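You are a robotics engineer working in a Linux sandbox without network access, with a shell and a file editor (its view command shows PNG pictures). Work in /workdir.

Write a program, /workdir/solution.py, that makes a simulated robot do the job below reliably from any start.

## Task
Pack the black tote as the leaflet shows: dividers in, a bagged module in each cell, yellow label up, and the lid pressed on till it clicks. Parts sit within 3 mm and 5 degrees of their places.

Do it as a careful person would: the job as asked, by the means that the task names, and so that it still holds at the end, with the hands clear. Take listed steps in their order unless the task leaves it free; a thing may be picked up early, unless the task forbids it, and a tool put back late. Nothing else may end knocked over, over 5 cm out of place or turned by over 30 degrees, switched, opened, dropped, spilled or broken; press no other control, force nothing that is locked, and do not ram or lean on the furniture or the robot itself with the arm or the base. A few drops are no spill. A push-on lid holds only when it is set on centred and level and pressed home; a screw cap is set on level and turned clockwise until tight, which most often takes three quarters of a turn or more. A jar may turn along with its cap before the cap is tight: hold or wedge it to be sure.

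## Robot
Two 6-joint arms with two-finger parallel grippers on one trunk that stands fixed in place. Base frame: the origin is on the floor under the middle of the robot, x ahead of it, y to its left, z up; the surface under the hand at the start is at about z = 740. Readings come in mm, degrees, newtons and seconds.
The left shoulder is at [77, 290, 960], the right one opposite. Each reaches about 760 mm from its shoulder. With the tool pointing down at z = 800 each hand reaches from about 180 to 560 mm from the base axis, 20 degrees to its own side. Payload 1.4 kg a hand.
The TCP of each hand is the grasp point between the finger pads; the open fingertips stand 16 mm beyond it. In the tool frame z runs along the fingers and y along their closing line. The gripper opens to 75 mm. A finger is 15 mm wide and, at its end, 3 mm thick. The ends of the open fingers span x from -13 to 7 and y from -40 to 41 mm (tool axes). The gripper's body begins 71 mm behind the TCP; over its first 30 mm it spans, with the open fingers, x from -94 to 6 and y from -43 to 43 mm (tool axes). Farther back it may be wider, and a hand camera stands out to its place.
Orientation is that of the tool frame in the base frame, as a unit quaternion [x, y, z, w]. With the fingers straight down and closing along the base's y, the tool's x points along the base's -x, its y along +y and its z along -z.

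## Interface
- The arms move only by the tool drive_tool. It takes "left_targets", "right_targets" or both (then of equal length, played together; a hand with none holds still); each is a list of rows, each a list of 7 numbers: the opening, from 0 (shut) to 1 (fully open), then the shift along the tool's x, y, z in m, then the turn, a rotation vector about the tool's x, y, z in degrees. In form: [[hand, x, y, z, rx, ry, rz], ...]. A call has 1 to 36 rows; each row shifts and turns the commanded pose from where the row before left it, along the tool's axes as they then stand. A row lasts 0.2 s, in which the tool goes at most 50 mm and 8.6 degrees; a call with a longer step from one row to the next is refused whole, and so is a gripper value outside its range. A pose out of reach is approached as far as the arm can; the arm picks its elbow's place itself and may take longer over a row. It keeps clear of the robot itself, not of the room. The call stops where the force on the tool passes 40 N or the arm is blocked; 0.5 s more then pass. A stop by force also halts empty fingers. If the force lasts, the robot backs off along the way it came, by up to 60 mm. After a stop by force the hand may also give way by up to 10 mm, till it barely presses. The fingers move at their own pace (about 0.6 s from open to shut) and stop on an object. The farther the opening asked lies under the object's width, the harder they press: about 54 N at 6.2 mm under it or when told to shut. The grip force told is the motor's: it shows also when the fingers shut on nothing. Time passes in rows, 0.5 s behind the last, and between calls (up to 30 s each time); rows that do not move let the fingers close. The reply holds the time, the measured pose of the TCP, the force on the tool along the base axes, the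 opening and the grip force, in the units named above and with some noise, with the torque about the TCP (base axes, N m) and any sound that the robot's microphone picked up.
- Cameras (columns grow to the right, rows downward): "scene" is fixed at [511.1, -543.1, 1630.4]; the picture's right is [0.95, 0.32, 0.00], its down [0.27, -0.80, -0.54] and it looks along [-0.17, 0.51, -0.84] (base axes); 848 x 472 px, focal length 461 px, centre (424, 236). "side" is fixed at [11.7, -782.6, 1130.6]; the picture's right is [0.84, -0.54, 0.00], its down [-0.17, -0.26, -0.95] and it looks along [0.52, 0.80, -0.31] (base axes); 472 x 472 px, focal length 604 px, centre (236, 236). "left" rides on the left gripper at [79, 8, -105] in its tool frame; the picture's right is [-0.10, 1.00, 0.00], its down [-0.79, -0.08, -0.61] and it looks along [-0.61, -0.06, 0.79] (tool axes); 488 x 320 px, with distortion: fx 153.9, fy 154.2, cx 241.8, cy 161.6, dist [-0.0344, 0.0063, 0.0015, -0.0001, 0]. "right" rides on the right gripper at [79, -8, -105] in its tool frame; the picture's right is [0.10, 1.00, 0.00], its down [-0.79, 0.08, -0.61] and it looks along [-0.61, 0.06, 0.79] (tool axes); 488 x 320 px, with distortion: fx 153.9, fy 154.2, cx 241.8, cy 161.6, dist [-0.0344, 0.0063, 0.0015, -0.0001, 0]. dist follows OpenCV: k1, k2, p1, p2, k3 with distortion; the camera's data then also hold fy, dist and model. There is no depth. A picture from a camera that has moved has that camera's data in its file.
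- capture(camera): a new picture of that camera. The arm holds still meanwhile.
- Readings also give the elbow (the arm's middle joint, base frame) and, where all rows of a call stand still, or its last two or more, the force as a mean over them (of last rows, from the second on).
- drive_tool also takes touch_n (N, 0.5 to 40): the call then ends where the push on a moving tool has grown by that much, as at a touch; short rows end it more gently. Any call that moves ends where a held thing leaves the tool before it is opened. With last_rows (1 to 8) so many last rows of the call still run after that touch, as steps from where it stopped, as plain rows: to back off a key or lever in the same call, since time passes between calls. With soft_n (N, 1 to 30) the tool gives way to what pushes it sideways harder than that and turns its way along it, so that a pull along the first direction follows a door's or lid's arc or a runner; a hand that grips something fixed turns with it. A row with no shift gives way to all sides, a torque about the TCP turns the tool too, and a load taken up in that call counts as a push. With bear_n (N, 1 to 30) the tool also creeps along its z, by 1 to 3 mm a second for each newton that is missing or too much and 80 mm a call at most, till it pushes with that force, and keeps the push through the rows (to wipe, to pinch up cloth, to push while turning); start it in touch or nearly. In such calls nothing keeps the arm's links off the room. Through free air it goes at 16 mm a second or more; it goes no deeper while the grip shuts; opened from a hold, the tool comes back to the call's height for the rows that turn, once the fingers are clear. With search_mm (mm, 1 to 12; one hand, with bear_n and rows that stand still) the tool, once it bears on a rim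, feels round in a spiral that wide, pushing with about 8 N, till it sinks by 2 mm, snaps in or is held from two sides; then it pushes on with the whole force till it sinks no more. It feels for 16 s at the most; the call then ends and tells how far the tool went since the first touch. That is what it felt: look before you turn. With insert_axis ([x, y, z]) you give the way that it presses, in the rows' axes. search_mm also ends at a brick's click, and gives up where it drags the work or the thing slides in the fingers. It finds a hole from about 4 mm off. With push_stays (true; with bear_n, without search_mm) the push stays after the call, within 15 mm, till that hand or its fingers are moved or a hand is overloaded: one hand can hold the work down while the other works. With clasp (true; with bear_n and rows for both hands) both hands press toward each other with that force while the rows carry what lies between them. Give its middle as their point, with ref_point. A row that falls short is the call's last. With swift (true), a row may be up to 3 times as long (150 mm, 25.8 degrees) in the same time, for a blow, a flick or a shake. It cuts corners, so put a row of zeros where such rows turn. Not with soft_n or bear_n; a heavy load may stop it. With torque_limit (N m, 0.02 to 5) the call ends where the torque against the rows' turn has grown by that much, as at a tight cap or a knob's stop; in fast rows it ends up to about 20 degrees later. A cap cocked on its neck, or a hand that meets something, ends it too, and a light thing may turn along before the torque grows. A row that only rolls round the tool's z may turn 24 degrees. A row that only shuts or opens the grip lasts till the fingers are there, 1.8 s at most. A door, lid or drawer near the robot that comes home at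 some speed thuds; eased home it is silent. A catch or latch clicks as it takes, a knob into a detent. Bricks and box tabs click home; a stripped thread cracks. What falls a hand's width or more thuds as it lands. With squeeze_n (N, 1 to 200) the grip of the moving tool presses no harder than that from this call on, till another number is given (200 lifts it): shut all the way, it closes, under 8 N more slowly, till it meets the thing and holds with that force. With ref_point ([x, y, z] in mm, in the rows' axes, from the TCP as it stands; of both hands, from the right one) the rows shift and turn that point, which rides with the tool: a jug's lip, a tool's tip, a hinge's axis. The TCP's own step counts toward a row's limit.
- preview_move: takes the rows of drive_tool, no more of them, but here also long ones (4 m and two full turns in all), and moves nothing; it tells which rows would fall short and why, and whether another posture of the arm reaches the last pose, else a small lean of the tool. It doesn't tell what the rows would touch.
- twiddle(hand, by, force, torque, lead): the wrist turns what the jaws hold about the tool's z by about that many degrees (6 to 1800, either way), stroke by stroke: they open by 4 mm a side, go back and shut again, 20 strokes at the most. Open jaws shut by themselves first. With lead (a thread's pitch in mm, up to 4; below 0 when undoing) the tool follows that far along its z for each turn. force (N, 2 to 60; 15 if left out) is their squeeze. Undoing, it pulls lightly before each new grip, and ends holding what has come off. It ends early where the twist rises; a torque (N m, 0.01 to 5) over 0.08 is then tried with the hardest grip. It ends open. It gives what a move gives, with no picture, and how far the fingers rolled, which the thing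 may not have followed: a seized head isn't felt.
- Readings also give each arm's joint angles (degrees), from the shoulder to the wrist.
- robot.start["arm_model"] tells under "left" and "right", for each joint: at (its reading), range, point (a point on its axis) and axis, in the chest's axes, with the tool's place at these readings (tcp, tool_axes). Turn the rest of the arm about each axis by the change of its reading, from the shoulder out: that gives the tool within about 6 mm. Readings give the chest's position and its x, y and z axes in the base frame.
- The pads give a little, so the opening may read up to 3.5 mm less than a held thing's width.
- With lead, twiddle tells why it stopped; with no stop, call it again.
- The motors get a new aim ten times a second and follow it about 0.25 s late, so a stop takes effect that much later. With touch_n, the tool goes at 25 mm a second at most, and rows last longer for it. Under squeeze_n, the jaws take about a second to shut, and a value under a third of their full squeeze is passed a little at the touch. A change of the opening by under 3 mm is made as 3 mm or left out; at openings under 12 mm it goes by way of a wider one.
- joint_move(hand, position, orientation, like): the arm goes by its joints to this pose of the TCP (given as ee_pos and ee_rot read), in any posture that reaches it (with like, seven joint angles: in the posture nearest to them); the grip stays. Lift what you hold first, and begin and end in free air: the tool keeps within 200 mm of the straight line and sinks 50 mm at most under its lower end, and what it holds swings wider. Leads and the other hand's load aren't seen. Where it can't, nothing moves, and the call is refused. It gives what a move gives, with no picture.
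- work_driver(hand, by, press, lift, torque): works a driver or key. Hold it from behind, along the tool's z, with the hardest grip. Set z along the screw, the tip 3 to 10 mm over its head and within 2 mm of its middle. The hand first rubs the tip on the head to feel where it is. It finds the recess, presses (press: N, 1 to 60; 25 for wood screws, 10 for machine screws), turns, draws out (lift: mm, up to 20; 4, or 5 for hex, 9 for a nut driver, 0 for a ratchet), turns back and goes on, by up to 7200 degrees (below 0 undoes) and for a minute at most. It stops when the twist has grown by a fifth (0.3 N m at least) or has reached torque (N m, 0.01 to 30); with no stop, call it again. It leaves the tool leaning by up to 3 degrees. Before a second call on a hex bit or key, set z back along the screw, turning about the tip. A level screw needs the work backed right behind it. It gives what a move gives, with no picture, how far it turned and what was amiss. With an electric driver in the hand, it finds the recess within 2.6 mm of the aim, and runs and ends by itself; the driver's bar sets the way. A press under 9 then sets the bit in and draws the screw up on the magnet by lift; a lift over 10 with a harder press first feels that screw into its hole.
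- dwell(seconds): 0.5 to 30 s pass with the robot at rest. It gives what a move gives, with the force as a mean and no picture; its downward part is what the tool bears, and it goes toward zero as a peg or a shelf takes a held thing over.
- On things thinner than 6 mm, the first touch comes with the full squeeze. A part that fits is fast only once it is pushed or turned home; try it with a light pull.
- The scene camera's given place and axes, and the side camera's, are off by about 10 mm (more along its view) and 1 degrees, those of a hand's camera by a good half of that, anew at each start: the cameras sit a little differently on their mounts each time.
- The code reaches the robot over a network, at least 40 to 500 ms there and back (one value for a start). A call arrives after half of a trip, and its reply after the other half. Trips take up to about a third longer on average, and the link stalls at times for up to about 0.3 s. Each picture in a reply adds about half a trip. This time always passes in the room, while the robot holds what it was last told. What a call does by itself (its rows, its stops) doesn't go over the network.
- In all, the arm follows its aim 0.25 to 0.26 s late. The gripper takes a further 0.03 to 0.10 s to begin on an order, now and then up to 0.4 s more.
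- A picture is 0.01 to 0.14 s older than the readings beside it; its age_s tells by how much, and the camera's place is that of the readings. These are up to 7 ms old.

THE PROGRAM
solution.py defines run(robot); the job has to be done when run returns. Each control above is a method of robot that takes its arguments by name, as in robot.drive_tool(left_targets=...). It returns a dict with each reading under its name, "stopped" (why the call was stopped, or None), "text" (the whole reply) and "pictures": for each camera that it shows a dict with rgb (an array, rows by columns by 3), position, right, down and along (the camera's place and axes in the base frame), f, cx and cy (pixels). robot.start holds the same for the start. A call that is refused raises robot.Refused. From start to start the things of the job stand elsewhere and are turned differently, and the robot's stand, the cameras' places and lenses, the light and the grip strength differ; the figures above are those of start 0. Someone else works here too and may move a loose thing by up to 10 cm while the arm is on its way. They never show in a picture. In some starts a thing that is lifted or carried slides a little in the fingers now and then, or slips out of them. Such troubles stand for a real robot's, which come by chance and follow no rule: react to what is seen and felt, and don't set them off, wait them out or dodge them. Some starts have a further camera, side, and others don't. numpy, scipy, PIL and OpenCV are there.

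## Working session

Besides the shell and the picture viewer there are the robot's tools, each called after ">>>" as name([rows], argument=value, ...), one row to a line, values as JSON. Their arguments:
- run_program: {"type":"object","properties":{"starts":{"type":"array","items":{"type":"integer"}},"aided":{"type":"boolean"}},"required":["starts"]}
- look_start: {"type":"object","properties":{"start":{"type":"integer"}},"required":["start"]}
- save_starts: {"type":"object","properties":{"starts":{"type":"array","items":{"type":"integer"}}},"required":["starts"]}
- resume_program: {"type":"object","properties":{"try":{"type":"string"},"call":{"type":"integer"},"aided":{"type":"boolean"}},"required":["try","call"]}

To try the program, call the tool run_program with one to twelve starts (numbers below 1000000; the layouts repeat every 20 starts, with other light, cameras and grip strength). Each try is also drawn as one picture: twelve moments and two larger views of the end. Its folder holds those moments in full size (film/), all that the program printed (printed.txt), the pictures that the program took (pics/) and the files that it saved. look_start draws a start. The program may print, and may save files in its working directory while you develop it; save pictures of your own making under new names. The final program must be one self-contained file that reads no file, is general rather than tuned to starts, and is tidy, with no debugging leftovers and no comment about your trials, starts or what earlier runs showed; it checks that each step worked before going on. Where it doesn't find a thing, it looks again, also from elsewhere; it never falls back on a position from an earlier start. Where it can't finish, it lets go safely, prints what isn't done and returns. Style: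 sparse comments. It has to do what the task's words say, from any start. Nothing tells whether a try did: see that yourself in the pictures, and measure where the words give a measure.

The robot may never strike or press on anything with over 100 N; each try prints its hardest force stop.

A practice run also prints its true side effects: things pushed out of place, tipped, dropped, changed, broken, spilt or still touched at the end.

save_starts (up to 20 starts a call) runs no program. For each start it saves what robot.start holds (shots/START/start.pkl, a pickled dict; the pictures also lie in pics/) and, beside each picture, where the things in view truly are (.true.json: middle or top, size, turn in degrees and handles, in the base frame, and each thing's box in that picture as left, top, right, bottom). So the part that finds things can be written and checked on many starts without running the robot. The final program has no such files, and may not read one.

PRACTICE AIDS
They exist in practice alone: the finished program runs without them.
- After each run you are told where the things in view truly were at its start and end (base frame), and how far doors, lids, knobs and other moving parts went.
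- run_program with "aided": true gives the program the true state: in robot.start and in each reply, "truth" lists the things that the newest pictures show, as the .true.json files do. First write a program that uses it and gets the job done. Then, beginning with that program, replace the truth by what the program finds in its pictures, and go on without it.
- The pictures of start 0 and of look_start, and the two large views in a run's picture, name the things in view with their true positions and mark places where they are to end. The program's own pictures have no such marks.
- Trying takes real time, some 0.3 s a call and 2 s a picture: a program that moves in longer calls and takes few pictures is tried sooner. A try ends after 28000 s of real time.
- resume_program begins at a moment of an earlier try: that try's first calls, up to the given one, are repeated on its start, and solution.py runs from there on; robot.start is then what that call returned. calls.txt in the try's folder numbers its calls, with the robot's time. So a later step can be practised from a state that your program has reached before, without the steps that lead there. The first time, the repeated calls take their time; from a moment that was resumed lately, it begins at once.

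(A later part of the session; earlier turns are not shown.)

View /tmp/a.png

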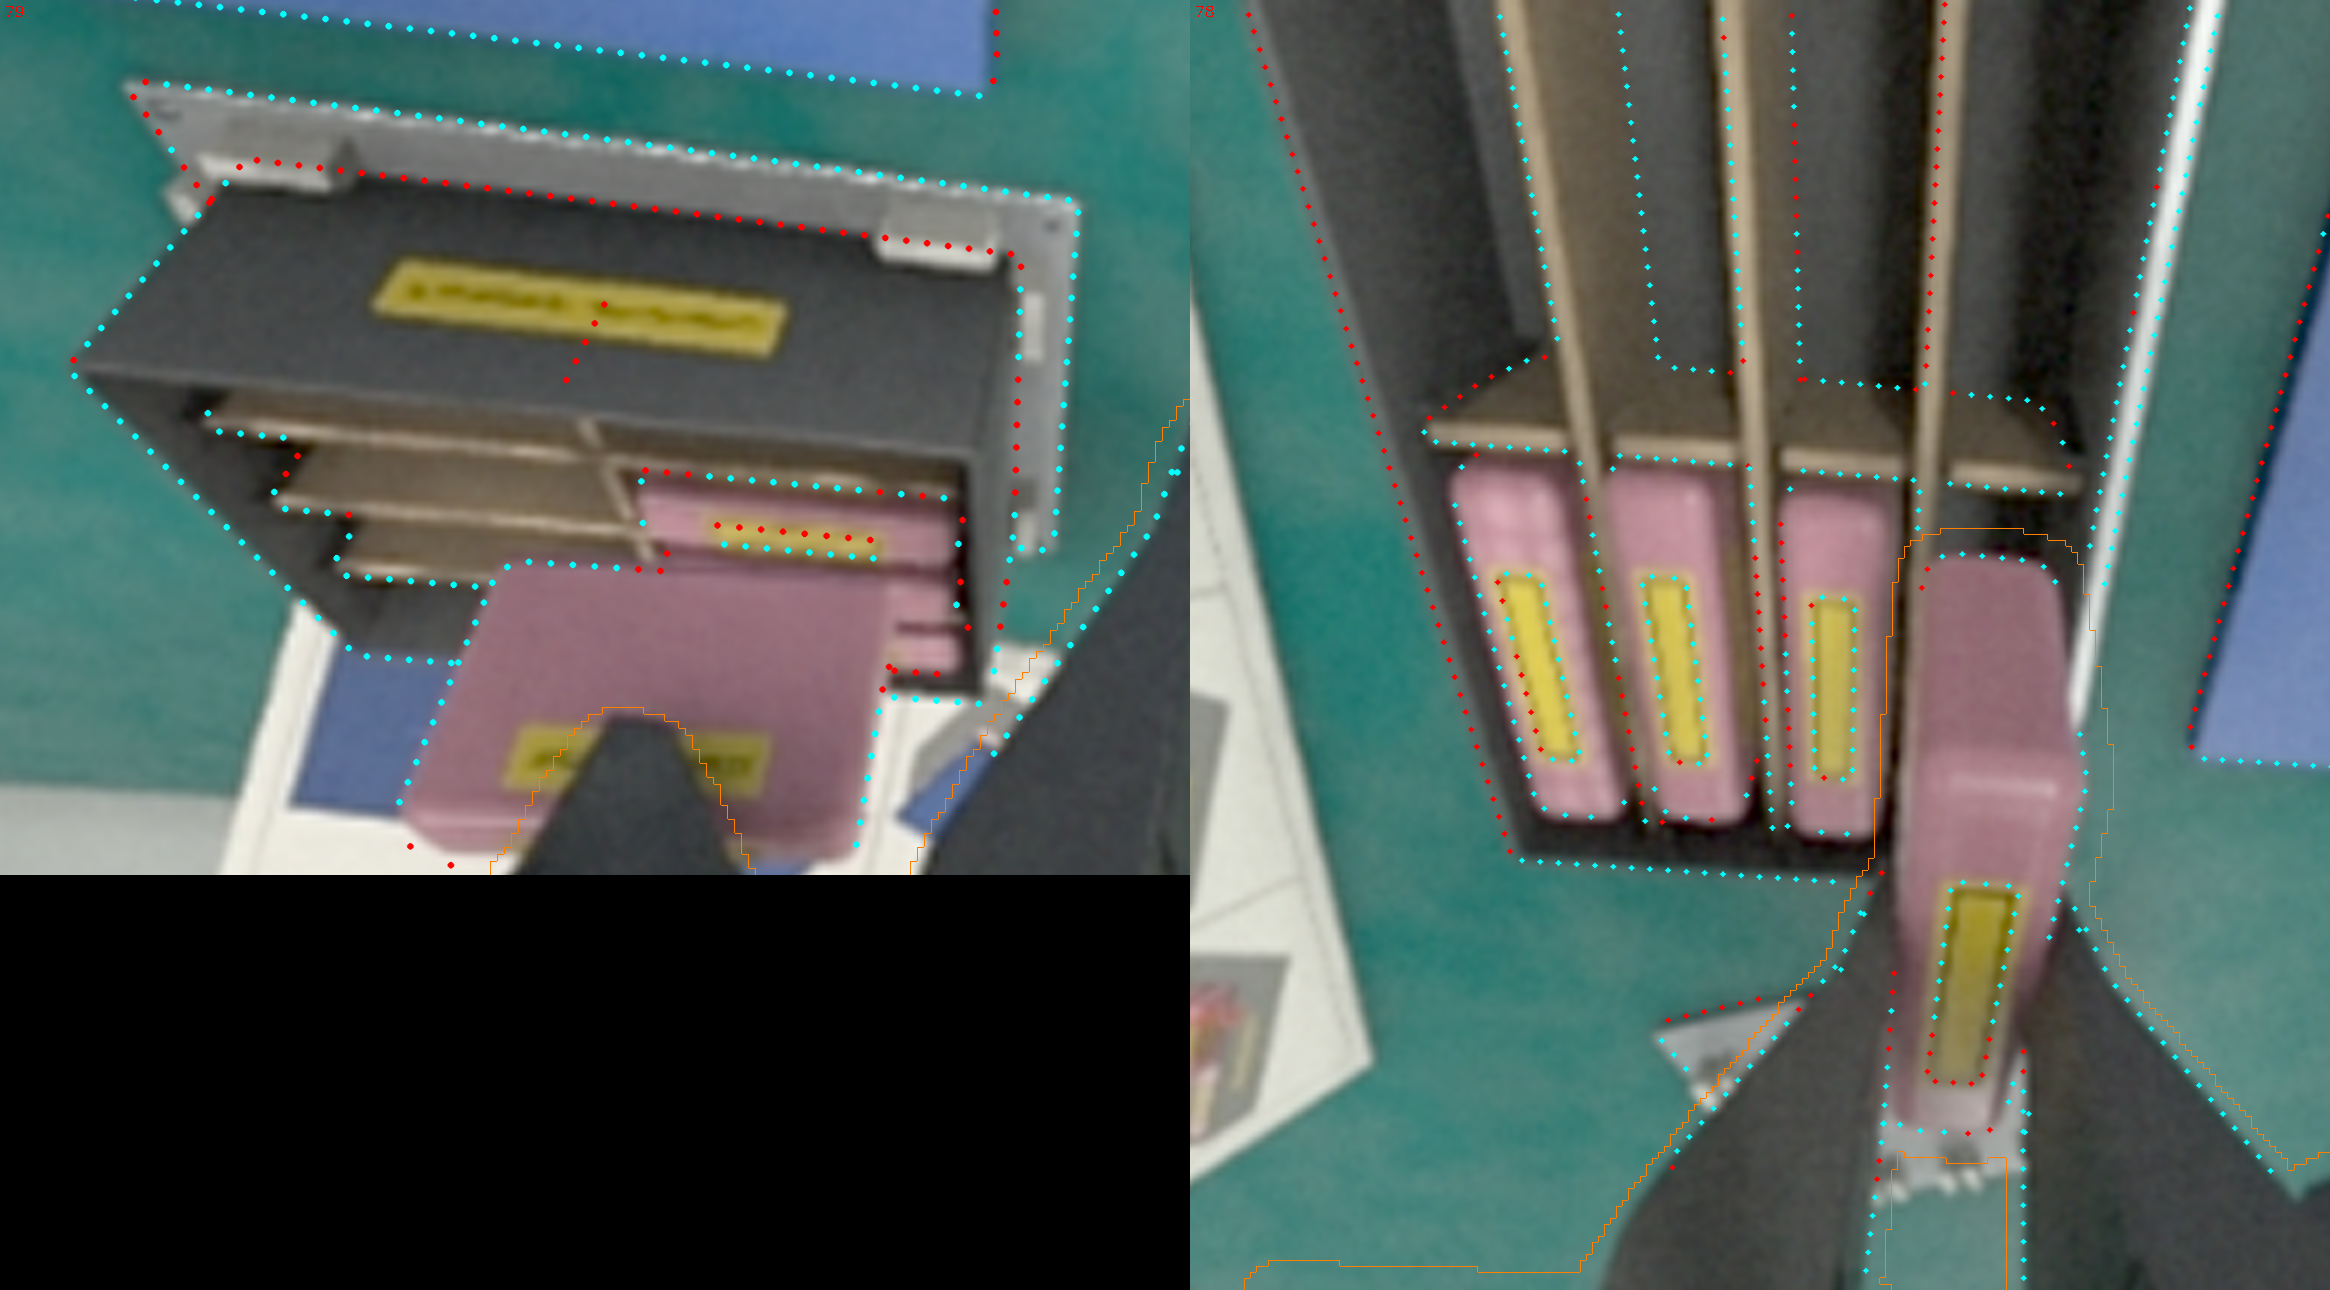

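```bash
cd /workdir && ls && wc -l src/*.py dev/*.py && cat src/a_head.py src/b_kinematics.py src/c_shapes.py src/c_things.py
```

```text
build.sh
dev
pics
runs
shots
solution.py
src
start0
tmp
   65 src/a_head.py
   41 src/b_kinematics.py
   64 src/c_shapes.py
   42 src/c_things.py
  214 src/d_vision.py
  107 src/e_belief.py
  137 src/f_arm.py
  108 src/g_scene.py
   34 src/h_planning.py
  234 src/i_job.py
   75 dev/ba.py
   43 dev/base.py
   20 dev/dead.py
   20 dev/err.py
   84 dev/fingerfit.py
   34 dev/kin.py
   57 dev/lib.py
   22 dev/m_collect.py
   27 dev/m_explore.py
   12 dev/m_try.py
   34 dev/reach.py
   39 dev/rec.py
   12 dev/rect.py
   15 dev/show.py
    8 dev/truth.py
   17 dev/view.py
 1565 total
"""Packs the transit tote: short divider, three long dividers, eight bagged modules, lid."""
import collections
import functools
import itertools

import cv2
import numpy as np
from scipy.spatial import ConvexHull
from scipy.spatial.transform import Rotation

TABLE = 740.0
SIDE = {'left': 1, 'right': -1}


# ---------------------------------------------------------------- poses (4 x 4, mm and degrees)

def pose(p=(0, 0, 0), rot=(0, 0, 0)):
    T = np.eye(4)
    T[:3, :3] = rot if np.ndim(rot) == 2 else Rotation.from_rotvec(rot, degrees=True).as_matrix()
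    T[:3, 3] = p
    return T


def shift(x=0.0, y=0.0, z=0.0):
    return pose((x, y, z))


def turn(x=0.0, y=0.0, z=0.0):
    return pose(rot=(x, y, z))


def inv(T):
    return pose(-T[:3, :3].T @ T[:3, 3], T[:3, :3].T)


def apply(T, points):
    return np.asarray(points, float) @ T[:3, :3].T + T[:3, 3]


def twist(T):
    """Shift and rotation vector of a pose, as six numbers."""
    return np.r_[T[:3, 3], Rotation.from_matrix(T[:3, :3]).as_rotvec(degrees=True)]


def lever(T):
    """Turns a small twist of a frame into that of one fixed at T in it."""
    back, arm = T[:3, :3].T, np.radians(np.cross(np.eye(3), T[:3, 3]).T)
    return np.block([[back, back @ arm], [0 * back, back]])


def yaw_of(T):
    return np.degrees(np.arctan2(T[1, 0], T[0, 0]))


def unit(v):
    return v / np.maximum(np.linalg.norm(v, axis=-1, keepdims=True), 1e-9)


DOWN = turn(y=180)



def camera_pose(picture):
    axes = np.array([picture['right'], picture['down'], picture['along']]).T
    return pose(picture['position'], Rotation.from_matrix(axes).as_matrix())


# ---------------------------------------------------------------- arm geometry

LOW = np.array([-148.0, -88, 28, -88, 2, -118])  # the elbow is kept from going straight
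HIGH = np.array([173.0, 118, 175, 88, 178, 118])
UPPER_ARM, FOREARM, BEND = 264.0, np.hypot(245, 60), np.degrees(np.arctan2(60, 245))


def forward(side, q):
    """The tool's pose at these joint angles, and its twist for one degree of each joint."""
    points = np.array([[60, 0, 960], [80, 0, 960], [80, 0, 1224], [325, 0, 1284], [325, 0, 1210], [325, 0, 1210.0]])
    points[:, 1] = 300 * side
    axes = np.array([[0, 0, -side], [0, 1, 0], [0, 1, 0], [0, 1, 0], [side, 0, 0], [0, 0, side]], float)
    chain = np.eye(4)
    for j, angle in enumerate(q - np.array([0, 0, 90, 90, 90, 0])):
        step = shift(*points[j]) @ turn(*axes[j] * angle) @ shift(*-points[j])
        points[j], axes[j] = apply(chain, points[j]), chain[:3, :3] @ axes[j]
        chain = chain @ step
    T = chain @ shift(281, 300 * side, 1043.7) @ DOWN
    moves = np.radians(np.cross(axes, T[:3, 3] - points))
    return T, np.hstack([moves @ T[:3, :3], axes @ T[:3, :3]]).T


def inverse(side, T):
    """Joint angles for one or many poses. Beyond the arm's length the elbow's angle goes on falling."""
    x, y, z = T[..., :3, 0], T[..., :3, 1], T[..., :3, 2]
    wrist = T[..., :3, 3] - 44 * x - 166.3 * z - [60, 300 * side, 960]
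    heading = np.arctan2(wrist[..., 1], wrist[..., 0])
    out = np.stack([np.cos(heading), np.sin(heading), 0 * heading], -1)
    tilt = np.arctan2((z * out).sum(-1), -z[..., 2])
    u = (wrist * out).sum(-1) - 20 - 74 * np.sin(tilt)
    w = wrist[..., 2] + 74 * np.cos(tilt)
    cosine = (u * u + w * w - UPPER_ARM ** 2 - FOREARM ** 2) / (2 * UPPER_ARM * FOREARM)
    elbow = np.arccos(np.clip(cosine, -1, 1))
    shoulder = np.arctan2(u, w) - np.arctan2(FOREARM * np.sin(elbow), UPPER_ARM + FOREARM * np.cos(elbow))
    axis = out * np.cos(tilt)[..., None] + np.sin(tilt)[..., None] * [0, 0, 1]
    q = np.degrees(np.stack([-side * heading, shoulder, elbow - np.maximum(cosine - 1, 0), np.pi - tilt - shoulder - elbow,
                             side * np.arcsin(np.cross(out, z)[..., 2]),
                             side * np.arctan2(-(y * axis).sum(-1), -(x * axis).sum(-1))], -1))
    return q + [0, 0, BEND, -BEND, 90, 0]

# ---------------------------------------------------------------- shapes

class Solid:
    """A convex body of one colour. Its outline is fitted to pictures unless it is only in the way."""

    def __init__(self, points, colour, outline=True, opaque=True):
        hull = ConvexHull(points)
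        self.colour, self.outline, self.opaque = colour, outline, opaque
        self.points = hull.points[hull.vertices]
        self.middle = self.points.mean(0)
        self.radius = np.linalg.norm(self.points - self.middle, axis=1).max()
        self.planes, face = np.unique(hull.equations.round(5) + 0.0, axis=0, return_inverse=True)
        face = face.ravel()
        edges = [(*np.delete(corners, k), face[i], face[j])
                 for i, corners in enumerate(hull.simplices)
                 for k, j in enumerate(hull.neighbors[i]) if face[i] < face[j]]
        edges = np.array(edges)
        self.ends, self.faces = hull.points[edges[:, :2]], edges[:, 2:]

    def silhouette(self, eye):
        front = self.planes[:, :3] @ eye + self.planes[:, 3] > 0
        return self.ends[front[self.faces[:, 0]] != front[self.faces[:, 1]]]

    def cone(self, eye):
        """A ray can meet it only if it gets this far toward its middle."""
        clear = np.sum((self.middle - eye) ** 2) - self.radius ** 2
        return np.sqrt(clear) if clear > 0 else -np.inf

    def depth(self, eye, rays):
        """How far along each ray it is entered; infinite where it is missed."""
        gap = self.planes[:, :3] @ eye + self.planes[:, 3]
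        rate = rays @ self.planes[:, :3].T
        t = -gap / np.where(np.abs(rate) < 1e-9, 1e-9, rate)
        near = np.where(rate < 0, t, -np.inf).max(1)
        far = np.where(rate >= 0, t, np.inf).min(1)
        return np.where((near < far) & (far > 0), np.maximum(near, 0), np.inf)

    def distance(self, points):
        return (points @ self.planes[:, :3].T + self.planes[:, 3]).max(-1)


def corners(xs, ys, zs):
    xs, ys, zs = [(-v, v) if np.isscalar(v) else v for v in (xs, ys, zs)]
    return np.array(list(itertools.product(xs, ys, zs)), float)


def box(xs, ys, zs, colour, **options):
    return Solid(corners(xs, ys, zs), colour, **options)


class Thing:
    """Solids at a place in the room, or in the frame of a parent: a holder, the tote or a hand."""

    def __init__(self, name='', solids=(), parent=None, place=np.eye(4), leeway=(1, 1, 0, 0, 0, 0.6)):
        self.name, self.solids, self.parent, self.place = name, solids, parent, place
        self.leeway = np.array(leeway, float)

    @property
    def T(self):
        return self.place if self.parent is None else self.parent.T @ self.place

    def nudge(self, step):
        self.place = self.place @ pose(step[:3], step[3:])


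def moved(solids, T):
    return [Solid(apply(T, s.points), s.colour, s.outline, s.opaque) for s in solids]


def card(length):
    points = np.vstack([corners(length / 2, 1.5, (22, 52)), corners(length / 2 - 3.5, 1.5, (0,))])
    return [Solid(points, 'card')]


def bagged_module(radius=4.3):
    cut = 0.29 * radius
    insets = [*itertools.permutations((0, radius, radius)), *itertools.permutations((cut, cut, radius))]
    points = np.vstack([corners(39 - a, 10.5 - b, (c, 58 - c)) for a, b, c in set(insets)])
    return [Solid(points, 'bag'), box(21.2, 4.3, (57.99, 58.05), 'yellow')]


@functools.lru_cache(64)
def finger_pair(gap):
    # z, thickness, back edge's x, inner face's y
    sections = [(16, 2.6, -3.2, 0), (4.6, 5.3, -13, -0.2), (-8.8, 7.4, -25.4, 0.5), (-42.8, 21.3, -57.5, 3), (-64, 27, -75, 3)]
    solids = []
    for side in (1, -1):
        rings = [corners((back, 6.7), side * (gap / 2 + np.array([inner, thick])), (z,)) for z, thick, back, inner in sections]
        solids += [Solid(np.vstack(pair), 'finger', outline=k < 3) for k, pair in enumerate(zip(rings, rings[1:]))]
    return solids


# Origins lie in the middle of the underside, with x along the length.
FLOOR, CARD_TOP, RIB_TOP, RIM = TABLE + np.array([7, 59, 62, 71])
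TOTE = ([box(92.5, 62.8, (3, 71), 'black', opaque=False)]
        + [box((89.5 * s, 92 * s), 62.5, (3, 71), 'black', outline=False) for s in (1, -1)]
        + [box(92, (60.3 * s, 62.5 * s), (3, 71), 'black', outline=False) for s in (1, -1)]
        + [box(92, 62.5, (3, 6.5), 'black', outline=False)])
NEST = [box(107.6, 78.3, (0, 3), 'grey')]
LID = [box(96, 67, (0, 12.3), 'blue'), box(30, 5, (12.3, 37), 'blue', outline=False)]
CARD_HOLDER = [box(68.5, 72.5, (0, 6), 'grey')] + [box((36 * s, 50 * s), 62, (6, 22), 'grey', outline=False) for s in (1, -1)]
BAG_HOLDER = [box(101, 101, (0, 5), 'black')] + [box(95, (y - 14, y + 14), (5, 15), 'black', outline=False) for y in (-81, -27, 27, 81)]
SHORT_CARD, LONG_CARD, MODULE = card(119), card(177), bagged_module()
PALM = [box((-94, 9), 60, (-170, -60), 'finger')]
CAMERA = [box((62, 98), 26, (-125, -88), 'finger')]
```

```bash
cd /workdir && cat src/d_vision.py src/e_belief.py src/f_arm.py
```

```text
# ---------------------------------------------------------------- pictures

def ramp(x, low, high):
    return np.clip((x - low) / (high - low), 0, 1)


def colour_maps(rgb):
    """How much each pixel looks like each material, from 0 to 1. The gripper's housing gives the neutral grey."""
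    neutral = rgb[-35:, 225:262].mean((0, 1)) + 4
    smooth = (cv2.GaussianBlur(rgb, (0, 0), 0.6) + 4) * neutral[1] / neutral
    r, g, b = np.moveaxis(smooth, 2, 0)
    red, blue = np.log(r / g), np.log(b / g)
    mat = ramp(-red, 0.25, 0.55) * ramp(-blue, -0.25, -0.12)
    light = smooth.mean(2) / (np.median(g[mat > 0.9]) if (mat > 0.9).sum() > 500 else 90.0)
    yellow = ramp(-blue, 0.55, 0.8) * ramp(red, -0.2, -0.05) * ramp(-red, -0.5, -0.35) * ramp(light, 0.5, 0.8)
    pink = ramp(red, 0.12, 0.3) * ramp(red + blue, 0.0, 0.2) * ramp(-red, -1.1, -0.85)
    card = ramp(red - blue, 0.08, 0.28) * ramp(-blue, 0.03, 0.14) * ramp(-red - blue, -0.15, -0.03) * (1 - yellow)
    plain = ramp(-np.abs(red), -0.34, -0.1) * ramp(-np.abs(blue), -0.32, -0.14) * (1 - card)
    by_label = cv2.dilate(yellow, np.ones((7, 7)))
    return {
        'black': plain * ramp(-light, -1.25, -0.95),
        'grey': plain * ramp(light, 0.85, 1.15),
        'finger': ramp(-np.abs(red + 0.06), -0.45, -0.2) * ramp(-np.abs(blue), -0.3, -0.12) * ramp(-light, -1.7, -0.8) * (1 - card),
        'blue': ramp(blue, 0.17, 0.4) * ramp(-red, 0.0, 0.15),
        'card': card * (1 - by_label),
        'bag': np.minimum(1, pink + yellow + card * by_label),
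        'yellow': yellow,
    }


class View:
    """The newest picture of a hand's camera; it holds till that arm moves."""

    def __init__(self, picture, camera):
        self.camera = camera
        self.focal = np.array([picture['f'], picture.get('fy', picture['f'])], float)
        self.centre = np.array([picture['cx'], picture['cy']], float)
        self.dist = np.array(picture.get('dist', np.zeros(5)), float)
        self.rgb = picture['rgb'].astype(np.float32)
        self.size = np.array(self.rgb.shape[1::-1])
        self.maps = colour_maps(self.rgb)
        self.hidden = {}

    @property
    def T(self):
        return self.camera.T

    def pixels(self, local):
        xy = local[..., :2] / np.maximum(local[..., 2:], 1e-3)
        x, y = xy[..., 0], xy[..., 1]
        k1, k2, p1, p2, k3 = self.dist
        r2 = np.minimum(x * x + y * y, 6.0)
        radial = 1 + r2 * (k1 + r2 * (k2 + r2 * k3))
        bent = np.stack([x * radial + 2 * p1 * np.clip(x * y, -3, 3) + p2 * r2 * (1 + 2 * x * x / (x * x + y * y + 1e-9)),
                         y * radial + 2 * p2 * np.clip(x * y, -3, 3) + p1 * r2 * (1 + 2 * y * y / (x * x + y * y + 1e-9))], -1)
        return bent * self.focal + self.centre - 0.5

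    def project(self, points):
        return self.pixels(apply(inv(self.T), points))

    def rays(self, uv):
        local = np.ones(uv.shape[:-1] + (3,))
        local[..., :2] = (uv - self.centre) / self.focal
        for _ in range(4):
            local[..., :2] += (uv - self.pixels(local)) / self.focal
        return unit(local) @ self.T[:3, :3].T

    def on_plane(self, uv, z):
        rays, eye = self.rays(np.asarray(uv, float)), self.T[:3, 3]
        return eye + rays * ((z - eye[2]) / np.minimum(rays[..., 2:], -1e-3))

    def sample(self, image, uv, outside=0.0):
        flat = uv.reshape(-1, 2).astype(np.float32)
        rows = -(-len(flat) // 1000) + 1
        grid = np.resize(flat if len(flat) else np.zeros((1, 2), np.float32), (rows, 1000, 2))
        values = cv2.remap(image, grid, None, cv2.INTER_LINEAR, borderValue=(outside,) * 3)
        return values.reshape(rows * 1000, -1)[:len(flat)].reshape(uv.shape[:-1] + image.shape[2:])

    def covered(self, uv, thing=None):
        return self.sample(self.hidden[thing is not None and thing.parent is self.camera.parent], uv, 1.0) > 0.05

    def hide(self, solids, T, margin, in_hand=False):
        """Leaves out what these solids cover: for things in the room and, if asked, for those in the hand."""
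        mask = np.zeros(self.rgb.shape[:2], np.uint8)
        for solid in solids:
            local = apply(inv(self.T) @ T, solid.ends)
            local = np.linspace(local[:, 0], local[:, 1], 6).reshape(-1, 3)
            uv = self.pixels(local[local[:, 2] > 5]).clip(-3000, 3000)
            if len(uv) > 2:
                cv2.fillConvexPoly(mask, cv2.convexHull(uv.round().astype(np.int32)), 1)
        disc = cv2.getStructuringElement(cv2.MORPH_ELLIPSE, (2 * margin + 1,) * 2)
        for key in {False, in_hand}:
            self.hidden[key] = np.maximum(self.hidden[key], cv2.dilate(mask, disc))

    def cast(self, uv, things):
        """The colour and the distance of what the model shows at these pixels."""
        rays, colours = self.rays(uv), np.full(len(uv), '', object)
        nearest = np.full(len(uv), np.inf)
        for thing in things:
            back = inv(thing.T)
            eye, local = apply(back, self.T[:3, 3]), rays @ back[:3, :3].T
            for solid in thing.solids:
                near = np.flatnonzero(local @ (solid.middle - eye) > solid.cone(eye))
                if solid.opaque and len(near):
                    depth = solid.depth(eye, local[near])
                    colours[near[depth < nearest[near]]] = solid.colour
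                    nearest[near] = np.minimum(nearest[near], depth)
        return colours, nearest


def outline(view, thing, things, spacing=3.0):
    """Points on the thing's visible outline, with outward normals in the picture."""
    eye, to_camera = apply(inv(thing.T), view.T[:3, 3]), inv(view.T) @ thing.T
    points, normals, colours = [np.zeros((0, 3))], [np.zeros((0, 2))], []
    for solid in thing.solids:
        if not solid.outline:
            continue
        for a, b in solid.silhouette(eye):
            line = np.linspace(a, b, 24)
            local = apply(to_camera, line)
            uv = view.pixels(local)
            seen = (local[:, 2] > 10) & (np.abs(uv - view.size / 2) < view.size / 2 + 30).all(1)
            run = np.r_[0, np.cumsum(np.linalg.norm(np.diff(uv, axis=0), axis=1) * (seen[1:] & seen[:-1]))]
            if run[-1] < spacing:
                continue
            count = int(run[-1] / spacing)
            share = np.interp((np.arange(count) + 0.5) * run[-1] / count, run, np.linspace(0, 1, 24))
            p = a + share[:, None] * (b - a)
            uv = view.pixels(apply(to_camera, p))
            along = unit(view.pixels(apply(to_camera, p + unit(b - a) * 0.1)) - uv)
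            normal = along[:, ::-1] * [1, -1]
            inward = view.pixels(apply(to_camera, p + unit(solid.middle - p) * 0.1)) - uv
            points.append(p)
            normals.append(normal * -np.sign((normal * inward).sum(1, keepdims=True)))
            colours += [solid.colour] * count
    points, normals, colours = np.vstack(points), np.vstack(normals), np.array(colours, object)
    local = apply(to_camera, points)
    uv = view.pixels(local)
    keep = ~view.covered(uv + 3 * normals, thing) & ~view.covered(uv - 2 * normals, thing)
    points, normals, colours, uv = points[keep], normals[keep], colours[keep], uv[keep]
    distance = np.linalg.norm(local[keep], axis=1)
    _, inner = view.cast(uv - 0.3 * normals, things)
    beside, outer = view.cast(uv + 1.5 * normals, things)
    beyond, _ = view.cast(uv + 3.5 * normals, things)
    keep = (inner > distance - 6) & (outer > distance - 4) & (beside != colours) & (beyond != colours)
    return points[keep], normals[keep], colours[keep]


def find_edges(view, thing, uv, normals, colours, reach):
    """Where along each normal the colour ends (pixels), and how clearly."""
    steps = np.arange(-reach - 3, reach + 3.1, 0.5)
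    along = normals[:, ::-1] * [1, -1]
    grid = (uv[:, None, None] + steps[None, :, None, None] * normals[:, None, None]
            + np.array([-1.0, 0.0, 1.0])[None, None, :, None] * along[:, None, None])
    member = np.zeros(grid.shape[:2])
    for colour in set(colours):
        member[colours == colour] = view.sample(view.maps[colour], grid[colours == colour]).mean(2)
    n = len(steps) - 12
    inner = sum(member[:, k:k + n] for k in (2, 3, 4)) / 3
    outer = sum(member[:, k:k + n] for k in (8, 9, 10)) / 3
    blocked = view.covered(grid[:, :, 1], thing)
    score = (inner - outer) * ~(blocked[:, 2:2 + n] | blocked[:, 10:10 + n])
    best = np.argmax(score * (1 - 0.4 * (steps[6:-6] / reach) ** 2), 1)
    rows = np.arange(len(uv))
    window = view.sample(view.rgb, grid).mean(2)[rows[:, None], best[:, None] + np.arange(13)]
    contrast = window[:, 10:12].mean(1) - window[:, 1:3].mean(1)
    axis = contrast + 3 * contrast.mean(1, keepdims=True)
    rise = np.maximum(np.diff((window * axis[:, None]).sum(2), axis=1), 0)
    rise = np.maximum(rise - 0.35 * rise.max(1, keepdims=True), 0) + 1e-9
    fine = rise @ (np.arange(12) - 5.5) / rise.sum(1) / 2
    return steps[6 + best] + fine, ramp(score[rows, best], 0.2, 0.5)


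def best_shift(views, thing, things, shifts, spread):
    """The shift, along the room's axes, that best lays the thing's outline on the ends of its colours."""
    score, count = np.zeros(len(shifts)), 0
    for view in views:
        points, normals, colours = outline(view, thing, things, 4.0)
        points = apply(thing.T, points)
        normals = normals * np.maximum(1.5, spread * view.focal[0] / np.linalg.norm(points - view.T[:3, 3], axis=1))[:, None]
        uv, count = view.project(points + shifts[:, None]), count + len(points)
        for colour in set(colours):
            own = colours == colour
            for across, sign in ((-1, 1), (-0.5, 1), (0.5, -1), (1, -1)):
                score += sign * view.sample(view.maps[colour], uv[:, own] + across * normals[own]).sum(1)
    best = np.argmax(score - 1e-3 * np.linalg.norm(shifts, axis=1))
    return score[best] / (2 * count + 10), shifts[best]


def patches(view, colour, z, radius, known, count):
    """Places at height z with a patch of this colour and size that no known thing accounts for."""
    cell = radius / 8
    grid = np.stack(np.meshgrid(np.arange(120, 760, cell), np.arange(-640, 640, cell), [z], indexing='ij'), -1)[:, :, 0]
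    uv = view.project(grid)
    value = view.sample(view.maps[colour], uv) * ~view.covered(uv)
    lit = value > 0.2
    value[lit] *= view.cast(uv[lit], known)[0] == ''
    score = cv2.GaussianBlur(value, (0, 0), 5) - cv2.GaussianBlur(value, (0, 0), 12)
    peaks = np.argwhere((score == cv2.dilate(score, np.ones((11, 11)))) & (score > 0.05))
    return [grid[i, j] for i, j in sorted(peaks, key=lambda peak: -score[tuple(peak)])[:count]]


def overlap(view, thing, things, colour):
    """The share of the thing's visible area of this colour that the picture bears out, and that area (pixels)."""
    uv = view.project(apply(thing.T, np.vstack([solid.points for solid in thing.solids])))
    low, high = np.clip(uv.min(0), 0, view.size), np.clip(uv.max(0), 0, view.size)
    step = max(1.0, np.sqrt(np.prod(high - low) / 4000))
    uv = np.mgrid[low[0]:high[0]:step, low[1]:high[1]:step].reshape(2, -1).T
    uv = uv[~view.covered(uv, thing)]
    colours, depth = view.cast(uv, [thing])
    uv, depth = uv[colours == colour], depth[colours == colour]
    uv = uv[view.cast(uv, things)[1] > depth - 0.01]
    return view.sample(view.maps[colour], uv).sum() / max(len(uv), 1), len(uv) * step ** 2


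# ---------------------------------------------------------------- estimation

class Belief:
    """One covariance over all that is estimated: six numbers for each member, along its own axes."""

    def __init__(self):
        self.members, self.cov = [], np.zeros((0, 0))

    def columns(self, *members):
        return np.concatenate([6 * self.members.index(member) + np.arange(6) for member in members])

    def add(self, member, sigma):
        if member not in self.members:
            self.members.append(member)
            self.cov = np.pad(self.cov, (0, 6))
        self.fade(member, 0.0, sigma)

    def drop(self, member):
        own = self.columns(member)
        self.cov = np.delete(np.delete(self.cov, own, 0), own, 1)
        self.members.remove(member)

    def fade(self, member, kept, sigma):
        own = self.columns(member)
        self.cov[own] *= kept
        self.cov[:, own] *= kept
        self.cov[own, own] += np.square(sigma)

    def save(self):
        return list(self.members), [member.place for member in self.members], self.cov.copy()

    def restore(self, saved):
        self.members, self.cov = list(saved[0]), saved[2].copy()
        for member, place in zip(*saved[:2]):
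            member.place = place

    def spread(self, thing):
        """The thing's twist along its own axes for each estimated number."""
        rates = np.zeros((6, len(self.cov)))
        if isinstance(thing, Arm):
            rates[:, self.columns(thing.sag, thing.offsets)] = np.hstack([np.eye(6), thing.jacobian])
        elif thing is not None:
            rates = lever(thing.place) @ self.spread(thing.parent)
            if thing in self.members:
                rates[:, self.columns(thing)] = np.eye(6)
        return rates

    def misses(self, view, thing, points, normals, target):
        """Pixels from an outline to the edges, and their rates for each estimated number."""
        to_camera = inv(view.T) @ thing.T
        local = apply(to_camera, points)
        uv = view.pixels(local)
        slope = np.stack([((view.pixels(local + 0.01 * e) - uv) * normals).sum(1) for e in np.eye(3)], 1) * 100
        own = slope @ to_camera[:3, :3]
        rates = np.hstack([-slope, -np.radians(np.cross(local, slope)), own, np.radians(np.cross(points, own))])
        return ((target - uv) * normals).sum(1), rates @ np.vstack([self.spread(view.camera), self.spread(thing)])

    def fit(self, pairs, things):
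        """Corrects all members till, for each pair of a view and a thing, the outline lies on the picture's edges.

        Gives for each thing how many points of its outline were met, and how many are in view.
        """
        saved, one = self.save(), np.eye(len(self.cov))
        step, normal, reaches, tally = np.zeros(len(one)), 0 * one, {}, {}
        while not reaches or max(reaches.values()) > 2:
            marks = {}
            for pair in pairs:
                view, thing = pair
                if tally.get(pair) == (0, 0):
                    continue
                points, normals, colours = outline(view, thing, things)
                if len(points) < 4:
                    reaches[pair], tally[pair] = 2, (0, 0)
                    continue
                uv = view.project(apply(thing.T, points))
                if pair in reaches:
                    reaches[pair] = max(2, int(0.65 * reaches[pair]))
                else:
                    rates = self.misses(view, thing, points, normals, uv)[1]
                    reaches[pair] = int(np.clip(3 + 2.5 * np.sqrt((rates @ self.cov * rates).sum(1).mean()), 3, 22))
                offset, weight = find_edges(view, thing, uv, normals, colours, reaches[pair])
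                marks[pair] = points, normals, uv + offset[:, None] * normals, weight
            for tightness in (0.5, 0.25, 0.15):
                normal, pull = 0 * one, np.zeros(len(one))
                for pair, (points, normals, target, weight) in marks.items():
                    miss, rates = self.misses(*pair, points, normals, target)
                    scale = max(0.5, tightness * reaches[pair])
                    trust = weight / (1 + (miss / scale) ** 2) ** 2 / (2 * scale) ** 2 / (1 + weight.sum() / 80)
                    normal += rates.T @ (rates * trust[:, None])
                    pull += rates.T @ (trust * miss)
                    tally[pair] = int(((weight > 0.3) & (np.abs(miss) < 1.2)).sum()), len(miss)
                step = self.cov @ np.linalg.solve(one + normal @ self.cov, pull + normal @ step)
                self.restore(saved)
                for member, own in zip(self.members, step.reshape(-1, 6)):
                    member.nudge(own)
        self.cov = np.linalg.solve(one + self.cov @ normal, self.cov)
        self.cov = (self.cov + self.cov.T) / 2
        found = collections.defaultdict(lambda: np.zeros(2, int))
        for (_, thing), counts in tally.items():
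            found[thing] += counts
        return found


def share(found):
    return found[0] / max(found[1], 12)


# ---------------------------------------------------------------- arms

class Offsets:
    """What the joints truly have beyond their readings."""

    def __init__(self):
        self.place = np.zeros(6)

    def nudge(self, step):
        self.place = self.place + step


class Arm:
    """Moves a tool to true poses, by way of what has been learnt of its readings' errors."""

    SAG = np.array([2.0, 2.0, 2.0, 0.6, 0.6, 0.6])
    PLAY = np.array([0.4, 0.4, 0.3, 0.08, 0.08, 0.08])

    def __init__(self, robot, hand, belief):
        self.robot, self.hand, self.side, self.belief = robot, hand, SIDE[hand], belief
        self.offsets, self.sag, self.camera = Offsets(), Thing(), Thing(parent=self)
        self.fingers = Thing('fingers', parent=self)
        self.opening, self.held, self.other = 1.0, None, None
        belief.add(self.offsets, np.full(6, 1.8))
        belief.add(self.sag, self.SAG)
        belief.add(self.camera, [4, 4, 6, 0.5, 0.5, 0.5])
        self.q = self.angles(robot.start)
        self.note(robot.start)
        self.mount = self.camera.place = inv(self.read) @ camera_pose(robot.start['pictures'][hand])

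    def angles(self, reply):
        return np.delete(reply[self.hand + '_joint angles'], 2)

    def note(self, reply):
        self.reply = reply
        self.read = pose(reply[self.hand + '_ee_pos'], Rotation.from_quat(reply[self.hand + '_ee_rot']).as_matrix())
        self.gap = reply[self.hand + '_finger_gap']
        self.force = np.array(reply[self.hand + '_force'])
        travel = np.linalg.norm(self.angles(reply) - self.q)
        self.q = self.angles(reply)
        if travel > 0.15:
            kept = np.exp(-travel / 120)
            self.sag.place = pose(*(kept * twist(self.sag.place)).reshape(2, 3))
            self.belief.fade(self.sag, kept, np.hypot(self.SAG * np.sqrt(1 - kept ** 2), self.PLAY))
        self.bare, self.solved = inv(forward(self.side, self.q)[0]), None
        self.fingers.solids = finger_pair(self.gap)

    @property
    def T(self):
        if self.solved is not self.offsets.place:
            self.solved = self.offsets.place
            self.chain, self.jacobian = forward(self.side, self.q + self.solved)
        return self.read @ self.bare @ self.chain @ self.sag.place

    def joints_for(self, T):
        return inverse(self.side, T @ inv(self.sag.place)) - self.offsets.place

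    def margin(self, T):
        """Degrees left to the nearest joint limit at one or many poses."""
        q = self.joints_for(T)
        return np.minimum(q - LOW, HIGH - q).min(-1)

    def reading_for(self, T):
        return self.read @ self.bare @ forward(self.side, self.joints_for(T))[0]

    def drive(self, poses, **options):
        """Plays these readings as rows. Tells why the arm stopped early, if it did."""
        steps = [twist(inv(a) @ b) for a, b in zip([self.read, *poses], poses)]
        rows = [[float(v) for v in (self.opening, *step[:3] / 1000, *step[3:])] for step in steps]
        for first in range(0, len(rows), 36):
            self.note(self.robot.drive_tool(**{self.hand + '_targets': rows[first:first + 36]}, **options))
            if self.reply['stopped']:
                return self.reply['stopped']
        return None

    def path(self, goals, step):
        """Straight lines for the grasp point, while the wrist turns as its joints allow."""
        poses = [self.read]
        for goal in goals:
            start, end = poses[-1], self.reading_for(goal)
            q0, q1 = inverse(self.side, start), self.joints_for(goal)
            a, b = forward(self.side, q0)[0], forward(self.side, q1)[0]
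            count = 1
            while True:
                line = []
                for s in np.arange(1, count + 1) / count:
                    slip = (1 - s) * twist(inv(a) @ start)[3:] + s * twist(inv(b) @ end)[3:]
                    T = forward(self.side, q0 + s * (q1 - q0))[0] @ turn(*slip)
                    line.append(pose((1 - s) * start[:3, 3] + s * end[:3, 3], T[:3, :3]))
                moves = np.array([twist(inv(u) @ v) for u, v in zip([start, *line], line)])
                excess = (np.linalg.norm(moves.reshape(-1, 2, 3), axis=2) / [step, min(8, step / 3)]).max()
                if excess <= 1:
                    break
                count = int(count * excess) + 1
            poses += line
        return poses[1:]

    def go(self, *goals, step=40, **options):
        return self.drive(self.path(goals, step), **options)

    def settle(self, goal, within=0.7, tries=4):
        """Takes out what friction has left of the way to a pose."""
        for _ in range(tries):
            miss = twist(inv(self.T) @ goal)
            if np.linalg.norm(miss[:3]) + 1.5 * np.linalg.norm(miss[3:]) < 1.5 * within or self.go(goal, step=20):
                break

    def grip(self, gap, **options):
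        self.opening = gap / 75
        self.drive([self.read] * 2, **options)

    def picture(self):
        picture = self.robot.capture(camera=self.hand)['pictures'][self.hand]
        self.read = camera_pose(picture) @ inv(self.mount)
        return self.masked(View(picture, self.camera))

    def masked(self, view):
        view.hidden = {key: np.zeros(view.rgb.shape[:2], np.float32) for key in (False, True)}
        view.hide(PALM, self.T, 3, in_hand=True)
        view.hide(self.fingers.solids, self.T, 2)
        view.hide(self.other.fingers.solids + PALM + CAMERA, self.other.T, 3, in_hand=True)
        if self.held:
            view.hide(self.held.solids, self.held.T, 4)
        return view

    def find_fingers(self, view):
        """Learns from the fingers' outline how the camera sits on the hand."""
        steps = np.arange(-16, 16.1, 2)
        shifts = corners(steps, steps[2:-2], steps) @ self.T[:3, :3].T
        best = best_shift([view], self.fingers, [self.fingers], shifts, 1.5)[1]
        self.camera.place = shift(*-best @ self.T[:3, :3]) @ self.camera.place
        self.belief.add(self.camera, [2, 2, 3, 0.5, 0.5, 0.5])
        found = self.belief.fit([(self.masked(view), self.fingers)], [self.fingers])
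        self.masked(view)
        return share(found[self.fingers]) > 0.45
```

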